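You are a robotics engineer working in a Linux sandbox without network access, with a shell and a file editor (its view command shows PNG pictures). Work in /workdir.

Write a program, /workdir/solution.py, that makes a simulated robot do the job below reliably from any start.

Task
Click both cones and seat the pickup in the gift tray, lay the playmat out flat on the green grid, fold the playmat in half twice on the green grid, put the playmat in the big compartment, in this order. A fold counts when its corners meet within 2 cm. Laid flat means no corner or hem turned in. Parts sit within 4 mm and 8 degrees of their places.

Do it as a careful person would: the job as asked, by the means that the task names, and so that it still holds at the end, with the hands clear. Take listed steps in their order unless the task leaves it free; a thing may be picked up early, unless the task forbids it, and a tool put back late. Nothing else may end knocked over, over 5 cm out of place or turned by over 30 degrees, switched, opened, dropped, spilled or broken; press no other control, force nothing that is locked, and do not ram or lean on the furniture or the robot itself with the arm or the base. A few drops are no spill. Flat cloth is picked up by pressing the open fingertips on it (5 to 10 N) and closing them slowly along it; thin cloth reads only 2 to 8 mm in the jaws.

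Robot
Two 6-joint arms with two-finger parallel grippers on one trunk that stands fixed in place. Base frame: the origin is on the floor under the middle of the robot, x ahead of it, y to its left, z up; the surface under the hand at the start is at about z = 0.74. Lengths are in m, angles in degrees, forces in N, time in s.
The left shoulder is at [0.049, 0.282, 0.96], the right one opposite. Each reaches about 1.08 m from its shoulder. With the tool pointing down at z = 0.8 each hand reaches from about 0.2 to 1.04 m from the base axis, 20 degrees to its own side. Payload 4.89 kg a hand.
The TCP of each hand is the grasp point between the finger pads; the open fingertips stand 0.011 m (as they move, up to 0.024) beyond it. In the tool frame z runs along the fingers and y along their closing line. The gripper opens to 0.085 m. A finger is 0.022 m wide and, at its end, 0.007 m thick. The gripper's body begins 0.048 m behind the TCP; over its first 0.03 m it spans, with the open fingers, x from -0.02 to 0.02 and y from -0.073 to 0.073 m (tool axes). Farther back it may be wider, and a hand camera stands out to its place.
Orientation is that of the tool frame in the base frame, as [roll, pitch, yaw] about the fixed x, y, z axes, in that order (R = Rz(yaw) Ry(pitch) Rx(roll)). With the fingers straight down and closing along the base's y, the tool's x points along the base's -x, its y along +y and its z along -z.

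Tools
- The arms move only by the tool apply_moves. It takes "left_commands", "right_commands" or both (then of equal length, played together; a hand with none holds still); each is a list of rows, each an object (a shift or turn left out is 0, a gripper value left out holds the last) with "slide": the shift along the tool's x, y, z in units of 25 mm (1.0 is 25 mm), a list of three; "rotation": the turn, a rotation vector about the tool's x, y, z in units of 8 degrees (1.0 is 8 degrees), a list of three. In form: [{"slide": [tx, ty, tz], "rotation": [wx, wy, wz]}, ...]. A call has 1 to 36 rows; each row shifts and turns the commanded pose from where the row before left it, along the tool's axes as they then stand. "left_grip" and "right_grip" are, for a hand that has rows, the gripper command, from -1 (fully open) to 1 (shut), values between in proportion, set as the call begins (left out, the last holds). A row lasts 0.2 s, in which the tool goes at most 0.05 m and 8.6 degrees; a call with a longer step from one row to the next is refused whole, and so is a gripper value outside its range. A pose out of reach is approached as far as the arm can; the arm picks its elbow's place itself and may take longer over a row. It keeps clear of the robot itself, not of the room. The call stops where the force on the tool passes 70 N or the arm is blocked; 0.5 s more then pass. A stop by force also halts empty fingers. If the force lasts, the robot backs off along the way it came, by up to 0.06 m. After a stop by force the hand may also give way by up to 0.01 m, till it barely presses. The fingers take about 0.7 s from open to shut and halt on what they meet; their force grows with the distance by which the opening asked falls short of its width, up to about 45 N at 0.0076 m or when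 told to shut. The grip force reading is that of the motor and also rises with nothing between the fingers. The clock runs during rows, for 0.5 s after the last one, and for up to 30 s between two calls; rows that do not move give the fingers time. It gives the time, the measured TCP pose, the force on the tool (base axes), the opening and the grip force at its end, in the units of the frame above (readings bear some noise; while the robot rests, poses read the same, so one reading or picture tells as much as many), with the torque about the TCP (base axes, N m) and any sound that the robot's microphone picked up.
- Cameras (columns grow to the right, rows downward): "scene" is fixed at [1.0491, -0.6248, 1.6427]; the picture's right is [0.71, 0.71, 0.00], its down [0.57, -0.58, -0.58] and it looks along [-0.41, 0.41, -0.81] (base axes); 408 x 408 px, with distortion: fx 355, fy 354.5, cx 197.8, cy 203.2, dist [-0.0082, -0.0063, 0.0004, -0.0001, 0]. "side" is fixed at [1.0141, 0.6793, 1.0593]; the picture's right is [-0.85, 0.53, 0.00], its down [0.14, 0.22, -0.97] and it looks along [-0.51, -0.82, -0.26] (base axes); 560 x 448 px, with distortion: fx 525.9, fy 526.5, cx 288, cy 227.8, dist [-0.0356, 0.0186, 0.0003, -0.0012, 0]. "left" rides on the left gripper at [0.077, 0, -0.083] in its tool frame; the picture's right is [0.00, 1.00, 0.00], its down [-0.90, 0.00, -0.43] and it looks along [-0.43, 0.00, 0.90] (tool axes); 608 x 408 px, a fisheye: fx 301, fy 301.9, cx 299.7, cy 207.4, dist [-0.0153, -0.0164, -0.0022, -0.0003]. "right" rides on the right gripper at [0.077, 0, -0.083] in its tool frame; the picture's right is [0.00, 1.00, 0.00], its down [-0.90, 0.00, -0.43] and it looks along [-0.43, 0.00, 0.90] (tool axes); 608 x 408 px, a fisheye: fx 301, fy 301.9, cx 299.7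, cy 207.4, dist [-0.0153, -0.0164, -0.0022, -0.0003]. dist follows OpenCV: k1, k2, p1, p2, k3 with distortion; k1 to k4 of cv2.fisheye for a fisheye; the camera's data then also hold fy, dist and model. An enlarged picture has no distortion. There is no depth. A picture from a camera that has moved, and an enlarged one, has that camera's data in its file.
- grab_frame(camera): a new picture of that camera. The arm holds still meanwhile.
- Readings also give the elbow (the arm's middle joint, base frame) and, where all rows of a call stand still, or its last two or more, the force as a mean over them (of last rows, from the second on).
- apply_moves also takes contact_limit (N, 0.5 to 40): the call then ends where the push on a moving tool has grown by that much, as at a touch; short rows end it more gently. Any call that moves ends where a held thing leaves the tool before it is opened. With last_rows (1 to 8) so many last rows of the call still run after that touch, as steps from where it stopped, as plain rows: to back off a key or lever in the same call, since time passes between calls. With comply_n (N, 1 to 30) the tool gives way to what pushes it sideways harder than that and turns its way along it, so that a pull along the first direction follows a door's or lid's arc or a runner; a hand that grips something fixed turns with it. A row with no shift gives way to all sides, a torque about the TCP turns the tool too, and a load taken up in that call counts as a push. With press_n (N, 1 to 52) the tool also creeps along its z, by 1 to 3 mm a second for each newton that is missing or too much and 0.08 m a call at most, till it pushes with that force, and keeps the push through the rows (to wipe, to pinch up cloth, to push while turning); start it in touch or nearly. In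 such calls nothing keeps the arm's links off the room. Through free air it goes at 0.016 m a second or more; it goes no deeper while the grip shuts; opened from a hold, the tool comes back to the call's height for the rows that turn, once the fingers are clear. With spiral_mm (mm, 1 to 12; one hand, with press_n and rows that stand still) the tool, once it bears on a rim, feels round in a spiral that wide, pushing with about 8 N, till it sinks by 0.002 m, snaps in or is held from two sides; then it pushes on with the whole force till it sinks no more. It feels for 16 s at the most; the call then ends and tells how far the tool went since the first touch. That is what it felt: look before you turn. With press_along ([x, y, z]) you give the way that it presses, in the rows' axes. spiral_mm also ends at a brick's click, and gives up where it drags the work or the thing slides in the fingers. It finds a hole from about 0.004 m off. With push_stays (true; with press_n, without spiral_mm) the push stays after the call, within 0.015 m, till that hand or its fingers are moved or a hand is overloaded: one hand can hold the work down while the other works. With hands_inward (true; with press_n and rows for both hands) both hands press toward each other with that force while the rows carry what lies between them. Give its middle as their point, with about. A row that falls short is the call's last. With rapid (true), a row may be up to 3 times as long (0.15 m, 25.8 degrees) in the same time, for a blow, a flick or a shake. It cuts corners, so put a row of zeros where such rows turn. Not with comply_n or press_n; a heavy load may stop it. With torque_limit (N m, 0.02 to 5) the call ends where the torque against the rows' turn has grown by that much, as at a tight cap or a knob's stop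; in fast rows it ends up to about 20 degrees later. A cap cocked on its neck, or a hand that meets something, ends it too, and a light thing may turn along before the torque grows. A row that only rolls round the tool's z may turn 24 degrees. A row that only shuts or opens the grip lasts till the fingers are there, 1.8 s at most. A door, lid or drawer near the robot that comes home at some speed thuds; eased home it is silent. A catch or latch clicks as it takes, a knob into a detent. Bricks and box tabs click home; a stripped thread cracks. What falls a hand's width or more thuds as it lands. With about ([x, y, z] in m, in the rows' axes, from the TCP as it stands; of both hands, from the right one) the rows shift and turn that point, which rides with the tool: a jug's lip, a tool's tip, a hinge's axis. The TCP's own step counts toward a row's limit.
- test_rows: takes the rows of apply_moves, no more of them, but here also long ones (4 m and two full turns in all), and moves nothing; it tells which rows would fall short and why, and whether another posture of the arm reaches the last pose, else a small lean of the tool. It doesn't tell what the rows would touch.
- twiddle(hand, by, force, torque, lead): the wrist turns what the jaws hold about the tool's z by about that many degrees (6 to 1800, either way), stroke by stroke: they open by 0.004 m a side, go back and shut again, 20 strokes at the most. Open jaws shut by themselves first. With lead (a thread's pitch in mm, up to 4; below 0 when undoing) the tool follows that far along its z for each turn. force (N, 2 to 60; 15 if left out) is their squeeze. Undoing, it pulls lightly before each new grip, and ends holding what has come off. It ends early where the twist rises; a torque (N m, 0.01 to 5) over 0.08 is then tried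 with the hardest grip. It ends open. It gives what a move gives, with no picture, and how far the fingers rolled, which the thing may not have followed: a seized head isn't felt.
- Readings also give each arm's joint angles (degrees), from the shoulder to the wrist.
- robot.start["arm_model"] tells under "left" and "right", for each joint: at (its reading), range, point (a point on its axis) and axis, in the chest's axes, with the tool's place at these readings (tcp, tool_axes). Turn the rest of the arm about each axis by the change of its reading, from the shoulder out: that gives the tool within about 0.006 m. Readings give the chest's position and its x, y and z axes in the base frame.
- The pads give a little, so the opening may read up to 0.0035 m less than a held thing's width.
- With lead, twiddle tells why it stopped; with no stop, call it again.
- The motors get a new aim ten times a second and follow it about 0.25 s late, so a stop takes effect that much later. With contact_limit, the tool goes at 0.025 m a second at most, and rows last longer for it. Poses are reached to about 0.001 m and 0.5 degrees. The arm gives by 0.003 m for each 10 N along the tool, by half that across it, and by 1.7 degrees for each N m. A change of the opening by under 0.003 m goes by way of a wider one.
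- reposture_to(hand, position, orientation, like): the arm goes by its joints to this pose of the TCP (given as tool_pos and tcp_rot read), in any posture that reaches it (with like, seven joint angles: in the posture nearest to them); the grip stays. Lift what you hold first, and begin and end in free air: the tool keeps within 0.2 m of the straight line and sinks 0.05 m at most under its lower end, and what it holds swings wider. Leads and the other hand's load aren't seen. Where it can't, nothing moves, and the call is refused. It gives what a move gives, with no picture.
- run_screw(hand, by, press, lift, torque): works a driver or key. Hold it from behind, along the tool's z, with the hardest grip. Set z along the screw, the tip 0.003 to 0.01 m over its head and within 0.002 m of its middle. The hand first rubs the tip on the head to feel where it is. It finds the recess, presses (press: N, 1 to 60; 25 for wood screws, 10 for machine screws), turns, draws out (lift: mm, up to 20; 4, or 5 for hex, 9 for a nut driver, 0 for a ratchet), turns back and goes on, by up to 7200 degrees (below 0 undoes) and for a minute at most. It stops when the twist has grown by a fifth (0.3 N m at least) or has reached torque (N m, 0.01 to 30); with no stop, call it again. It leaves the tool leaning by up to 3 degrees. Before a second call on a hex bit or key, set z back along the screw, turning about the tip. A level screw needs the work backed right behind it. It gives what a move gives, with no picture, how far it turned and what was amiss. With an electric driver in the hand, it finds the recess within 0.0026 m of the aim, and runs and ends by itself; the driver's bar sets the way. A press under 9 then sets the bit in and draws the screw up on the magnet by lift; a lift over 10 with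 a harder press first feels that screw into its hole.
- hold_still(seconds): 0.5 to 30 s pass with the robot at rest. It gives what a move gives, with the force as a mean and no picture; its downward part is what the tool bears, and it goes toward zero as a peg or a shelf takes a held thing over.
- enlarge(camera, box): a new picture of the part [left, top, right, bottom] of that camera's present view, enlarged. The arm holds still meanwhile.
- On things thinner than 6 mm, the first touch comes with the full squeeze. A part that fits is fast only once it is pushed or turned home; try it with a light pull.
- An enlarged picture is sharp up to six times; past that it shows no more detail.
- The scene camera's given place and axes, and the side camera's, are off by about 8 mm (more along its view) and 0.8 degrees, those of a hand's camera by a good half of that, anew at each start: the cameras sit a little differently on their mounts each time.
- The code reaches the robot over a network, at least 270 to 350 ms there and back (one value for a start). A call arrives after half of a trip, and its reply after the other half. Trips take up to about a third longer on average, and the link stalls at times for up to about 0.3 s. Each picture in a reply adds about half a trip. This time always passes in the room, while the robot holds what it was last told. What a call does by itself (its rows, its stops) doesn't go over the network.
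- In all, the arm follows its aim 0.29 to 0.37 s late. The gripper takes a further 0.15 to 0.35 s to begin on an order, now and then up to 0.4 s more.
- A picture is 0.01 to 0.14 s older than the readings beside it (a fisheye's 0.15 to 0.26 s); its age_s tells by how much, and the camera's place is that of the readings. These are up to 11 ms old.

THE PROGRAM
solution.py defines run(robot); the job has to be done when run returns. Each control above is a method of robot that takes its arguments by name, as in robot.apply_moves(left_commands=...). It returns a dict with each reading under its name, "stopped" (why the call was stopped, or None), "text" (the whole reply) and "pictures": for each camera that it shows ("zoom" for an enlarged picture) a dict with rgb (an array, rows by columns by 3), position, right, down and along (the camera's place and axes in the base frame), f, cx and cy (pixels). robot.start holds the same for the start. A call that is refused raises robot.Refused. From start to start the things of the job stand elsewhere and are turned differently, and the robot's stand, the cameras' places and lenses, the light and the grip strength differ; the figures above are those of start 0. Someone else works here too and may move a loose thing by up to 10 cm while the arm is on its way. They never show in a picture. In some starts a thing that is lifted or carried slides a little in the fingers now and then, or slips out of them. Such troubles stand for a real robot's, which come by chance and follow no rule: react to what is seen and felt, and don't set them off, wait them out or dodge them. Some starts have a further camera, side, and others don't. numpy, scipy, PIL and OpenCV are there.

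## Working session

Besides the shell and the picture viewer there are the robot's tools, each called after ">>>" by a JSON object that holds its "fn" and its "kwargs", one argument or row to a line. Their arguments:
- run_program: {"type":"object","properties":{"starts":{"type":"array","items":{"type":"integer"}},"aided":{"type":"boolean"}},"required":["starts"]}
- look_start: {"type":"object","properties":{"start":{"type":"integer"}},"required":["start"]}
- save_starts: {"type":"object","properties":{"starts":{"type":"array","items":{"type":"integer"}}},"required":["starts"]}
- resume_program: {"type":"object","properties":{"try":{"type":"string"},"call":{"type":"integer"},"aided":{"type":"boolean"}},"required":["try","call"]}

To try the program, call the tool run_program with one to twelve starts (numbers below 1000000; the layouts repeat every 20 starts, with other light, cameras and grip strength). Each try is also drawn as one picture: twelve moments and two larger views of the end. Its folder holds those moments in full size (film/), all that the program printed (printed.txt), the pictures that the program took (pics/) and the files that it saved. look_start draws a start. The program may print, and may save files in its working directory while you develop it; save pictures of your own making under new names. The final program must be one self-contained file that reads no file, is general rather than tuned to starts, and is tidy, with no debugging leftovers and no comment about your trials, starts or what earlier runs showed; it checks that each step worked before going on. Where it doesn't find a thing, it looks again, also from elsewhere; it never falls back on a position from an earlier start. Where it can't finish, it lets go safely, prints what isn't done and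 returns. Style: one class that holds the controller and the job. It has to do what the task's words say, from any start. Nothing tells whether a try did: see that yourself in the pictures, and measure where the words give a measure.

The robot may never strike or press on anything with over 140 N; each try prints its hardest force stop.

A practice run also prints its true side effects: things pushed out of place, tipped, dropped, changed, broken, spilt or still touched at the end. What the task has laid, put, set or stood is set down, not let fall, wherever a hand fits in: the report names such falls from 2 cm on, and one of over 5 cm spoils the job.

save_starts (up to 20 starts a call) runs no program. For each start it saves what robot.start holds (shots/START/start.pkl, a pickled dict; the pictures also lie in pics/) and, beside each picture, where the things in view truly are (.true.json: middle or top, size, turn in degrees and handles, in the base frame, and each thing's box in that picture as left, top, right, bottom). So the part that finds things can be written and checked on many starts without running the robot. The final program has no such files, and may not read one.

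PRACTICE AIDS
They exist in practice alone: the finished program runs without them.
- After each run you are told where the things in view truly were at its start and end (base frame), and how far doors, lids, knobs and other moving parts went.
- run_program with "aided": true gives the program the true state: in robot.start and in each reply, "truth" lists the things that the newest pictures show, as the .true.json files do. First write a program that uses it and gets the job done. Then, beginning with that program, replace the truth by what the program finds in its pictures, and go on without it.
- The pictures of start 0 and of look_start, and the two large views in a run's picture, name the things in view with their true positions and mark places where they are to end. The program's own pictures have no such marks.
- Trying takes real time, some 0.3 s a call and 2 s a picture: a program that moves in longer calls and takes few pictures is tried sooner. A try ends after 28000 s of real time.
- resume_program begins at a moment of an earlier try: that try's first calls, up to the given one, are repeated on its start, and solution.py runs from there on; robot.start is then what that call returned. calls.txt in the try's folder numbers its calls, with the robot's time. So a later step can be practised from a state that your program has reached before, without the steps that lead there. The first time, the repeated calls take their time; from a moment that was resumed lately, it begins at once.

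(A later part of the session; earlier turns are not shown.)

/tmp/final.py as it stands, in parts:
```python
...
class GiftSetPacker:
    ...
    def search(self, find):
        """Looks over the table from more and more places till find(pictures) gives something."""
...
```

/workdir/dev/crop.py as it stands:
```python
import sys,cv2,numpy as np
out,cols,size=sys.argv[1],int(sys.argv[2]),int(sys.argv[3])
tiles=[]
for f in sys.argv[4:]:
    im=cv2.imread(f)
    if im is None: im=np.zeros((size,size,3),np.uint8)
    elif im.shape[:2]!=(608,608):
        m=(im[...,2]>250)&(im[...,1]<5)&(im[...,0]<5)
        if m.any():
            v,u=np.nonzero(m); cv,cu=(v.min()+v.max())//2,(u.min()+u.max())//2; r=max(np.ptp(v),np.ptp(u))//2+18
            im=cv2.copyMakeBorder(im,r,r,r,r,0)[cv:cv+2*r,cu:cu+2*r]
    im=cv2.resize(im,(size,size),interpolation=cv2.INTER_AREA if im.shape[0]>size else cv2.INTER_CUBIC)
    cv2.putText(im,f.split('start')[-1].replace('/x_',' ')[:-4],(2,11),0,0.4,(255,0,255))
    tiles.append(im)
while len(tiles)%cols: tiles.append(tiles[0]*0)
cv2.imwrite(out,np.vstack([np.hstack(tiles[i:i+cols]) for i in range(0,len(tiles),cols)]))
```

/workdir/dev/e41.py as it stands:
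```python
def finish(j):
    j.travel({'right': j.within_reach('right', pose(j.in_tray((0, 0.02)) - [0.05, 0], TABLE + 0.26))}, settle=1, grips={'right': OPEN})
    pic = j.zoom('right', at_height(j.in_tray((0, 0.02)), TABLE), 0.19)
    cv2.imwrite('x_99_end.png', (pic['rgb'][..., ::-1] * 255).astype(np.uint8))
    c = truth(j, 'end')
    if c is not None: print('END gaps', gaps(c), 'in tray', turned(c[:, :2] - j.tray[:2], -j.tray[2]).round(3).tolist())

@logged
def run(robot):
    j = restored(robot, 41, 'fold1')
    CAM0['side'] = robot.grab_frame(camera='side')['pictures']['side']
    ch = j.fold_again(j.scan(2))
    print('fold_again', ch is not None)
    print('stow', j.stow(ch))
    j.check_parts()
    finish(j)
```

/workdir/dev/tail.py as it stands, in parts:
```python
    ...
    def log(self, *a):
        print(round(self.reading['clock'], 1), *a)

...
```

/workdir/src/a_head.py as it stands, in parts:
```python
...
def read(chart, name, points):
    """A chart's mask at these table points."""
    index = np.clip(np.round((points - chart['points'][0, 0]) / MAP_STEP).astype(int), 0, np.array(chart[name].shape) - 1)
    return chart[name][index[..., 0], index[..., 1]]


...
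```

View /tmp/a.png

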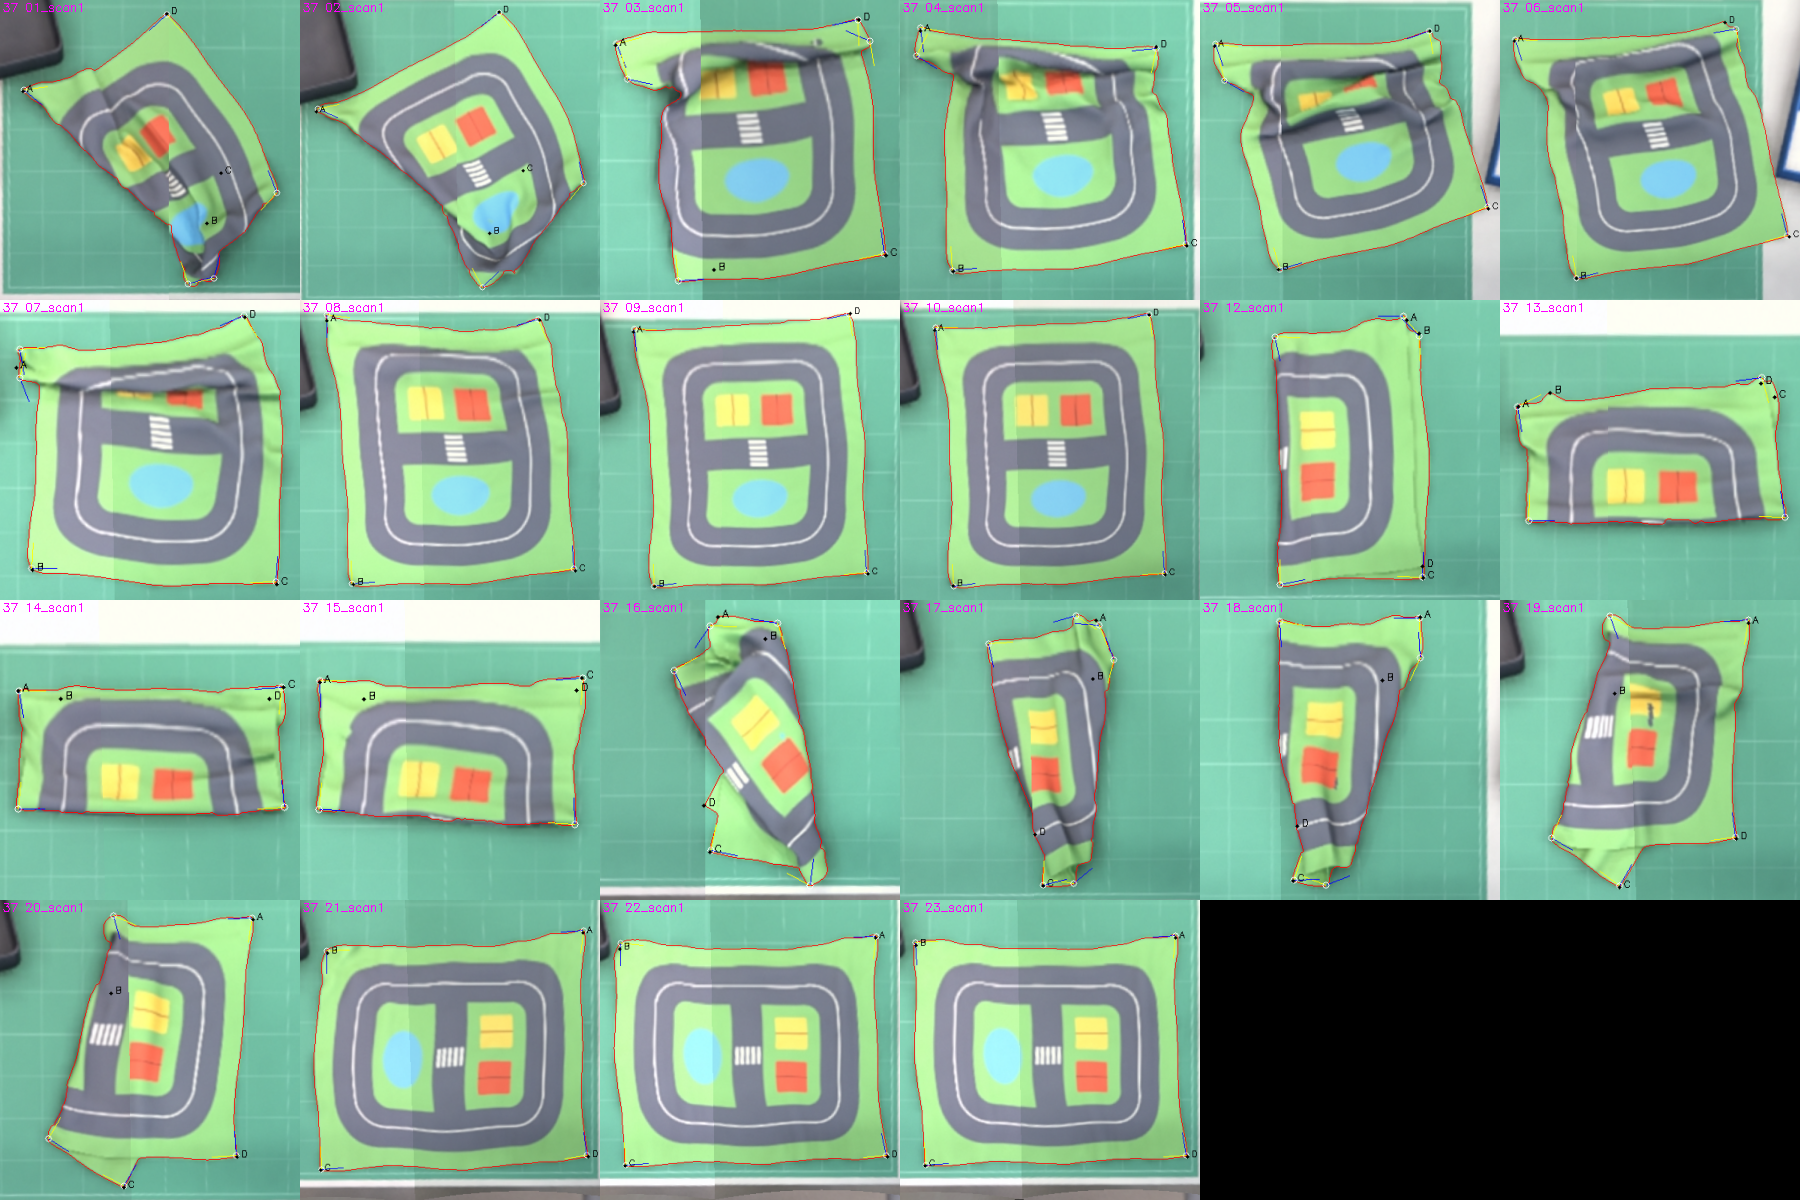

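View /tmp/b.png

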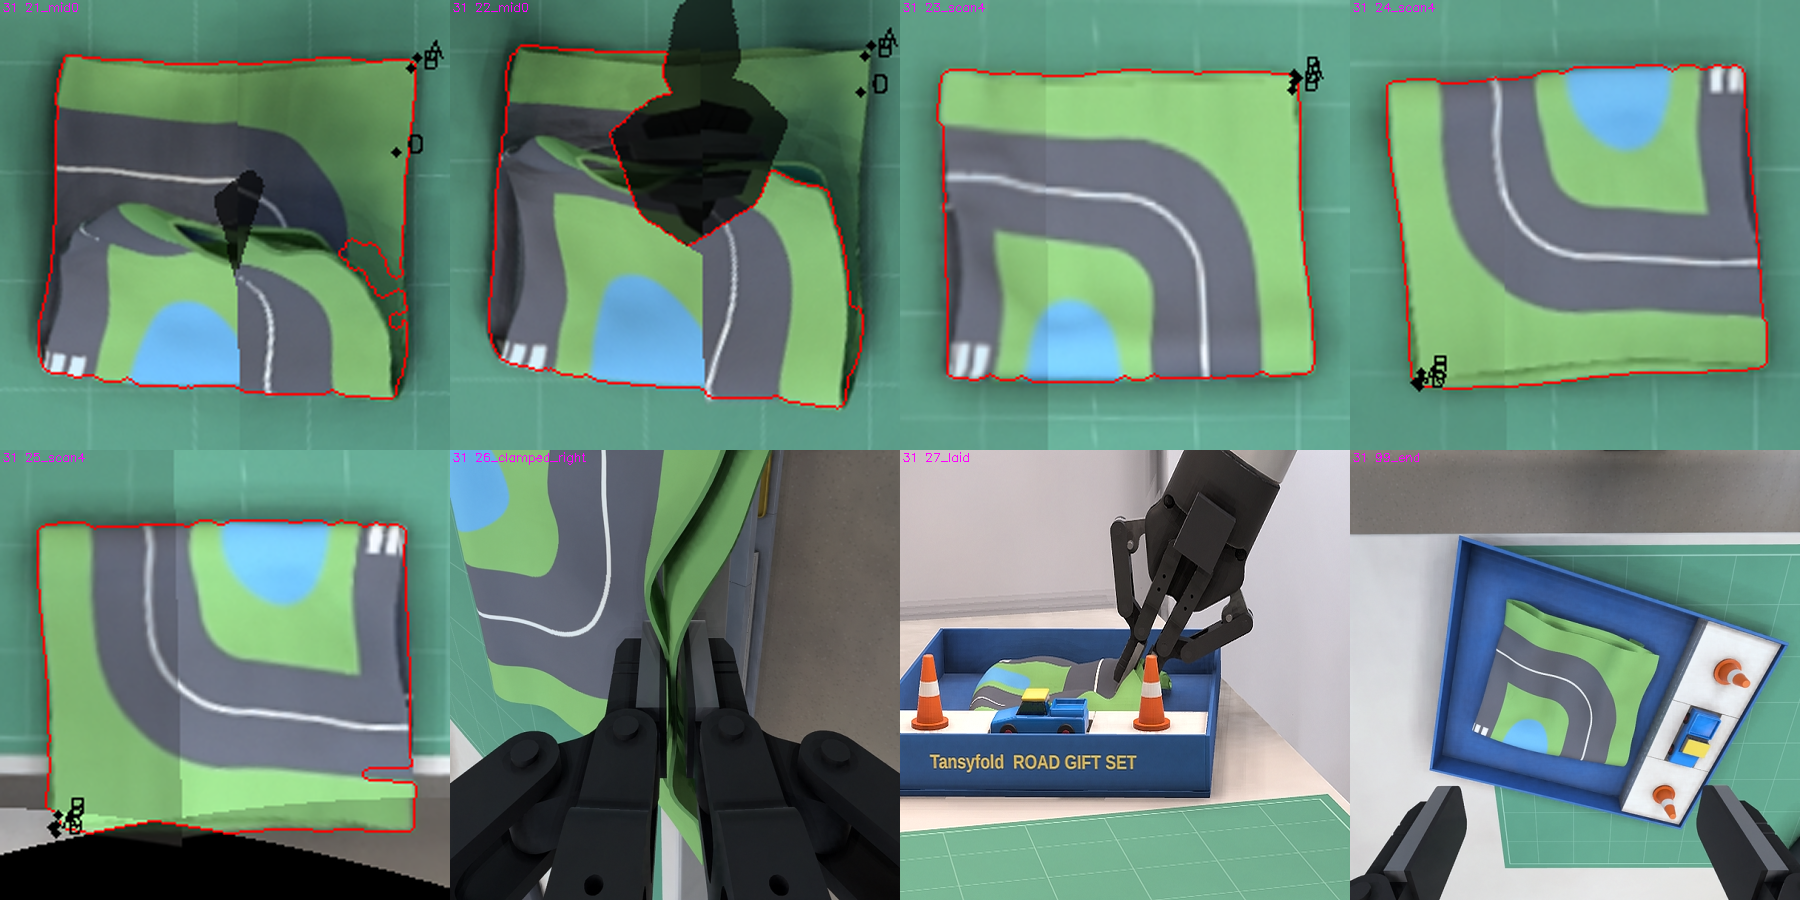

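```bash
cd /workdir; cat > dev/a60.py <<'E'
import sys, re, glob, ast, numpy as np
for run in sys.argv[1:]:
  for f in sorted(glob.glob(f'runs/{int(run):03d}_start*/log.txt')):
    L = open(f).read().splitlines()
    gx = None
    for l in L:
        m = re.search(r'grid[^\[]*\[\s*([\d.\-]+)\s+([\d.\-]+)', l)
        if m: gx, gy = float(m.group(1)), float(m.group(2)); break
    plan = None; st = None; out = []
    for l in L:
        m = re.search(r'spread plan \S+ (\S+) (\S+)', l)
        if m: plan = (int(m.group(1)), int(m.group(2))); st = None
        m = re.search(r'stretched (\S+)', l)
        if m: st = float(m.group(1))
        m = re.search(r'scan TRUE (\[\[.*\]\]) (\S+)', l)
        if m and st:
            c = np.array(ast.literal_eval(m.group(1)), float)
            xs = np.sort(c[:, 0]) - 1000 * (gx or 0) + 220
            out.append(f'{plan} h{st} a{m.group(2)} x{xs.round().astype(int).tolist()}'); st = None
    print(f.split('/')[1], gx, ' | '.join(out))
E
python3 dev/a60.py 47 50; grep -n "grid" runs/050_start37/log.txt | head -3
```

```text
047_start20 None (26, 0) h0.123 a0.88 x[694, 700, 1007, 1010]
047_start22 None (28, 0) h0.116 a0.81 x[673, 701, 966, 1011] | (5, 0) h0.122 a0.8 x[699, 755, 976, 989] | (-256, -360) h0.139 a0.88 x[681, 695, 942, 944]
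047_start23 None (28, 0) h0.123 a0.86 x[799, 800, 1106, 1115]
047_start24 None (27, 0) h0.123 a0.88 x[658, 703, 989, 1006]
047_start26 None (26, 0) h0.123 a0.86 x[749, 751, 1052, 1067]
047_start27 None (25, 0) h0.125 a0.91 x[709, 745, 1042, 1064]
047_start28 None (-68, 0) h0.15 a0.82 x[658, 708, 922, 951]
047_start29 None (23, 0) h0.123 a0.88 x[642, 645, 960, 961]
047_start33 None (29, 0) h0.121 a0.89 x[658, 700, 982, 1002]
047_start36 None (26, 0) h0.081 a0.69 x[687, 698, 1044, 1049] | (-88, 0) h0.152 a0.8 x[748, 759, 990, 992]
047_start38 None (23, 0) h0.123 a0.9 x[609, 648, 949, 954]
047_start39 None (29, 0) h0.123 a0.85 x[799, 822, 1105, 1106]
050_start21 None (28, 0) h0.125 a0.81 x[791, 803, 1082, 1091]
050_start22 None (26, 0) h0.123 a0.91 x[641, 654, 968, 974]
050_start25 None (30, 0) h0.122 a0.88 x[595, 630, 915, 941]
050_start28 None (29, 0) h0.123 a0.89 x[644, 696, 963, 1011]
050_start30 None (34, 0) h0.114 a0.76 x[727, 761, 1021, 1031] | (1, 0) h0.119 a0.78 x[753, 755, 1031, 1036] | (-86, 0) h0.144 a0.85 x[691, 758, 989, 992] | (-266, -360) h0.12 a0.81 x[729, 739, 1004, 1031]
050_start31 0.016 (18, 0) h0.122 a0.71 x[744, 821, 975, 1076] | (22, 0) h0.125 a0.73 x[774, 806, 1037, 1057] | (6, 0) h0.114 a0.63 x[808, 822, 1035, 1039] | (-177, -180) h0.123 a0.96 x[700, 702, 985, 1052] | (8, 0) h0.123 a0.86 x[742, 774, 1022, 1077] | (-186, -180) h0.124 a0.99 x[696, 697, 1045, 1052]
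050_start32 None (26, 0) h0.124 a0.82 x[648, 653, 927, 948] | (-3, 0) h0.12 a0.67 x[660, 706, 915, 915] | (-171, -180) h0.125 a0.99 x[561, 565, 909, 919]
050_start34 None (32, 0) h0.116 a0.79 x[780, 782, 1052, 1091]
050_start35 None (36, 0) h0.118 a0.79 x[740, 763, 1018, 1035] | (-85, 0) h0.123 a0.74 x[768, 826, 1034, 1034] | (0, 0) h0.117 a0.7 x[746, 846, 1022, 1024] | (-219, -180) h0.077 a0.6 x[665, 715, 923, 958] | (-87, 0) h0.114 a0.83 x[700, 717, 1010, 1011]
050_start36 0.017 (20, 0) h0.117 a0.82 x[716, 727, 1003, 1028] | (-182, -180) h0.124 a1.0 x[640, 652, 990, 1008]
050_start37 -0.018 (28, 0) h0.117 a0.73 x[808, 825, 1073, 1103] | (6, 0) h0.117 a0.75 x[803, 835, 1083, 1103] | (-5, 0) h0.117 a0.77 x[790, 871, 1088, 1108] | (3, 0) h0.127 a0.8 x[823, 840, 1080, 1140] | (-86, 0) h0.121 a0.45 x[1063, 1074, 1079, 1090] | (7, 0) h0.119 a0.4 x[1085, 1085, 1094, 1098] | (1, 0) h0.12 a0.44 x[1081, 1091, 1100, 1105] | (1, 0) h0.128 a0.32 x[768, 821, 1011, 1036] | (1, 0) h0.057 a0.55 x[757, 817, 996, 1083] | (-94, -90) h0.125 a0.99 x[741, 759, 1029, 1056]
050_start39 None (35, 0) h0.123 a0.82 x[802, 803, 1076, 1101]
106:471.1 onto grid [-0.018 -0.   ]
```

```bash
cd /workdir; sed -n 1,60p src/a_head.py
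```

```text
"""Packs the road gift set: cones and pickup into the gift tray, then the playmat, laid flat and folded twice.

Hand poses are vectors [x, y, z, yaw, tilt_x, tilt_y]: fingers down, turned by yaw about the vertical and then
tilted by the rotation vector (tilt_x, tilt_y, 0).  At yaw 0 the jaws close along y and the camera looks ahead.
"""
import itertools
import math

import cv2
import numpy as np
from scipy import ndimage
from scipy.optimize import least_squares
from scipy.spatial.transform import Rotation

HANDS = ('left', 'right')
SIDE = {'left': 1, 'right': -1}
TABLE = 0.74
TRAVEL = TABLE + 0.14
OPEN = 0.085

GRID = np.array([0.42, 0.46])
GRID_CELLS = (8, 9)
GRID_MARGIN = 0.01      # From the grid to the table's near edge.
TRAY = np.array([0.24, 0.31])
TRAY_RIM = 0.035
TRAY_WALL = 0.003
INSERT_TOP = TABLE + 0.030
INSERT_Y = -0.1135
INSERT_DEPTH = 0.077
PEG_X = 0.0778
PEG_HEIGHT = 0.011
POCKET = np.array([0.070, 0.036])
POCKET_DEPTH = 0.008
COMPARTMENT = np.array([0.234, 0.227])
COMPARTMENT_Y = 0.038
TRAY_FLOOR = 0.004
SLOTS = (('cone', -PEG_X), ('cone', PEG_X), ('pickup', 0))

MAT = np.array([0.355, 0.297])
FLAT = np.array([0.361, 0.304])     # How large the mat shows from above: flat, folded once and folded twice.
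DOUBLED = np.array([0.298, 0.174])
QUARTERED = np.array([0.149, 0.174])
LAYER = 0.002
MAP_STEP = 0.001

SHUT_TIP = 0.024
PINCH = 0.044           # Opening with which cloth is pinched up.
PINCH_DEPTH = 0.04      # From the hem to the middle of the pinch.
PINCH_INSET = 0.024     # From a corner along the hem to the middle of the pinch.
HEM_PULL = 0.04         # How far a laid hem is brushed outward.
HANG = 0.385            # Height from which the mat hangs free.
OVERHANG = {2: 0.02, 4: 0.023}      # How far so many layers jut over the table's edge to be clamped.
CLAMP_OFFSET = 0.015    # From the middle of the folded mat's hems toward its corners, where it is carried.

# Hue range (degrees), least saturation and least value of each colour.
COLOURS = {
    'orange': (9, 36, 0.42, 0.22),
    'shaded orange': (2, 36, 0.33, 0.06),
    'yellow': (38, 75, 0.28, 0.28),
    'lime': (75, 132, 0.17, 0.15),
```

```bash
cd /workdir; python3 dev/crop.py /tmp/a.png 4 450 $(for d in runs/050_start*; do ls $d/x_*clamped_right.png | tail -1; done); python3 dev/crop.py /tmp/b.png 4 450 $(ls runs/050_start*/x_99_end.png); grep -h -A1 " laid " runs/050_start*/log.txt | cut -c1-150; python3 dev/a53.py 47 fold2,twisted,stowed; sed -n '/def stow/,/^@logged/p' dev/e41.py | head -90
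```

```text
614.3 laid [[0.653, -0.499, 0.022], [0.664, -0.499, 0.008], [0.665, -0.494, 0.027], [0.663, -0.487, 0.012]]
     gaps {'AB': 18, 'AC': 14, 'AD': 19, 'BC': 20, 'BD': 13, 'CD': 17}
--
542.9 laid [[0.755, -0.454, 0.009], [0.752, -0.456, 0.009], [0.763, -0.473, 0.028], [0.761, -0.469, 0.024]]
     gaps {'AB': 4, 'AC': 28, 'AD': 22, 'BC': 28, 'BD': 22, 'CD': 6}
--
591.7 laid [[0.518, -0.288, 0.02], [0.517, -0.296, 0.012], [0.529, -0.301, 0.04], [0.522, -0.292, 0.027]]
     gaps {'AB': 11, 'AC': 26, 'AD': 9, 'BC': 31, 'BD': 16, 'CD': 17}
--
531.1 laid [[0.737, -0.453, 0.01], [0.73, -0.457, 0.007], [0.733, -0.461, 0.02], [0.731, -0.455, 0.017]]
     gaps {'AB': 9, 'AC': 13, 'AD': 9, 'BC': 14, 'BD': 10, 'CD': 7}
--
684.5 laid [[0.631, -0.286, 0.011], [0.631, -0.294, 0.008], [0.643, -0.284, 0.02], [0.63, -0.287, 0.013]]
     gaps {'AB': 9, 'AC': 15, 'AD': 2, 'BC': 20, 'BD': 9, 'CD': 15}
--
789.1 laid [[0.571, -0.428, 0.005], [0.583, -0.446, 0.005], [0.584, -0.406, 0.013], [0.585, -0.408, 0.006]]
     gaps {'AB': 22, 'AC': 27, 'AD': 24, 'BC': 41, 'BD': 38, 'CD': 7}
--
531.3 laid [[0.49, -0.377, 0.021], [0.498, -0.386, 0.012], [0.506, -0.374, 0.032], [0.5, -0.374, 0.022]]
     gaps {'AB': 15, 'AC': 20, 'AD': 10, 'BC': 25, 'BD': 16, 'CD': 12}
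--
511.3 laid [[0.559, -0.287, 0.02], [0.564, -0.291, 0.016], [0.57, -0.288, 0.031], [0.566, -0.291, 0.025]]
     gaps {'AB': 8, 'AC': 16, 'AD': 9, 'BC': 16, 'BD': 9, 'CD': 8}
--
792.5 laid [[0.523, -0.247, 0.021], [0.531, -0.25, 0.016], [0.534, -0.242, 0.033], [0.527, -0.247, 0.026]]
     gaps {'AB': 10, 'AC': 17, 'AD': 6, 'BC': 19, 'BD': 11, 'CD': 11}
--
530.3 laid [[0.571, -0.388, 0.018], [0.574, -0.391, 0.013], [0.58, -0.379, 0.03], [0.576, -0.383, 0.027]]
     gaps {'AB': 7, 'AC': 17, 'AD': 11, 'BC': 22, 'BD': 16, 'CD': 6}
--
1102.1 laid [[0.929, -0.395, 0.026], [0.909, -0.404, 0.005], [0.912, -0.409, 0.038], [0.925, -0.397, 0.026]]
     gaps {'AB': 30, 'AC': 25, 'AD': 4, 'BC': 34, 'BD': 27, 'CD': 21}
--
541.0 laid [[0.644, -0.446, 0.021], [0.647, -0.454, 0.013], [0.657, -0.445, 0.022], [0.648, -0.454, 0.023]]
     gaps {'AB': 12, 'AC': 13, 'AD': 9, 'BC': 16, 'BD': 10, 'CD': 13}
start20 {twist: 0, over3: 0.034, offset: -0.015} S S L-4,7 w3.1 w3.0 fold2 9 w13.6
start22 {twist: 1, over3: 0.022, offset: 0.015} S S S S L3,0 w3.8 w2.4 fold2 12 twisted 11 w4.1
start23 {twist: 0, over3: 0.044, offset: -0.015} S S L-2,2 w3.3 w2.8 fold2 11 w7.0
start24 {twist: 1, over3: 0.028, offset: 0.015} S S L-1,6 w3.0 w2.7 fold2 10 twisted 11 w4.2
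start26 {twist: 0, over3: 0.034, offset: -0.015} S S L-4,9 w3.1 w2.7 fold2 12 !463.4 SLIP stopped in row 4 (right hand): the held thing lef w6.0
start27 {twist: 1, over3: 0.022, offset: 0.015} S S L-1,5 w3.1 w3.4 fold2 11 twisted 11 w3.8
start28 {twist: 0, over3: 0.044, offset: -0.015} !123.3 SLIP stopped in row 7 (right hand): the held thing lef S S S !336.8 SHORT [  0.487  -0.27    0.796 -90.069   0.      0.    !336.8 SHORT [ 0.716 -0.27   0.796 89.931  0.     0.   ] righ L4,4 w3.4 w4.7 fold2 22 w7.6
start29 {twist: 1, over3: 0.028, offset: 0.015} S S L-2,6 w3.7 w2.9 fold2 16 twisted 18 w6.9
start33 {twist: 0, over3: 0.034, offset: -0.015} S S L1,5 w2.8 w3.0 fold2 10 w11.0
start36 {twist: 1, over3: 0.022, offset: 0.015} S S S S S !343.8 SHORT [  0.538  -0.167   0.796 -90.396   0.      0.    !343.8 SHORT [ 0.744 -0.168  0.796 89.604  0.     0.   ] righ L4,-8 w2.9 w3.1 fold2 27 twisted 27 w4.0
start38 {twist: 0, over3: 0.044, offset: -0.015} S S L1,5 w2.9 w2.7 fold2 10 w10.5
start39 {twist: 1, over3: 0.028, offset: 0.015} S S L2,-23 L1,6 w3.5 w3.5 fold2 10 twisted 10 w5.2
```

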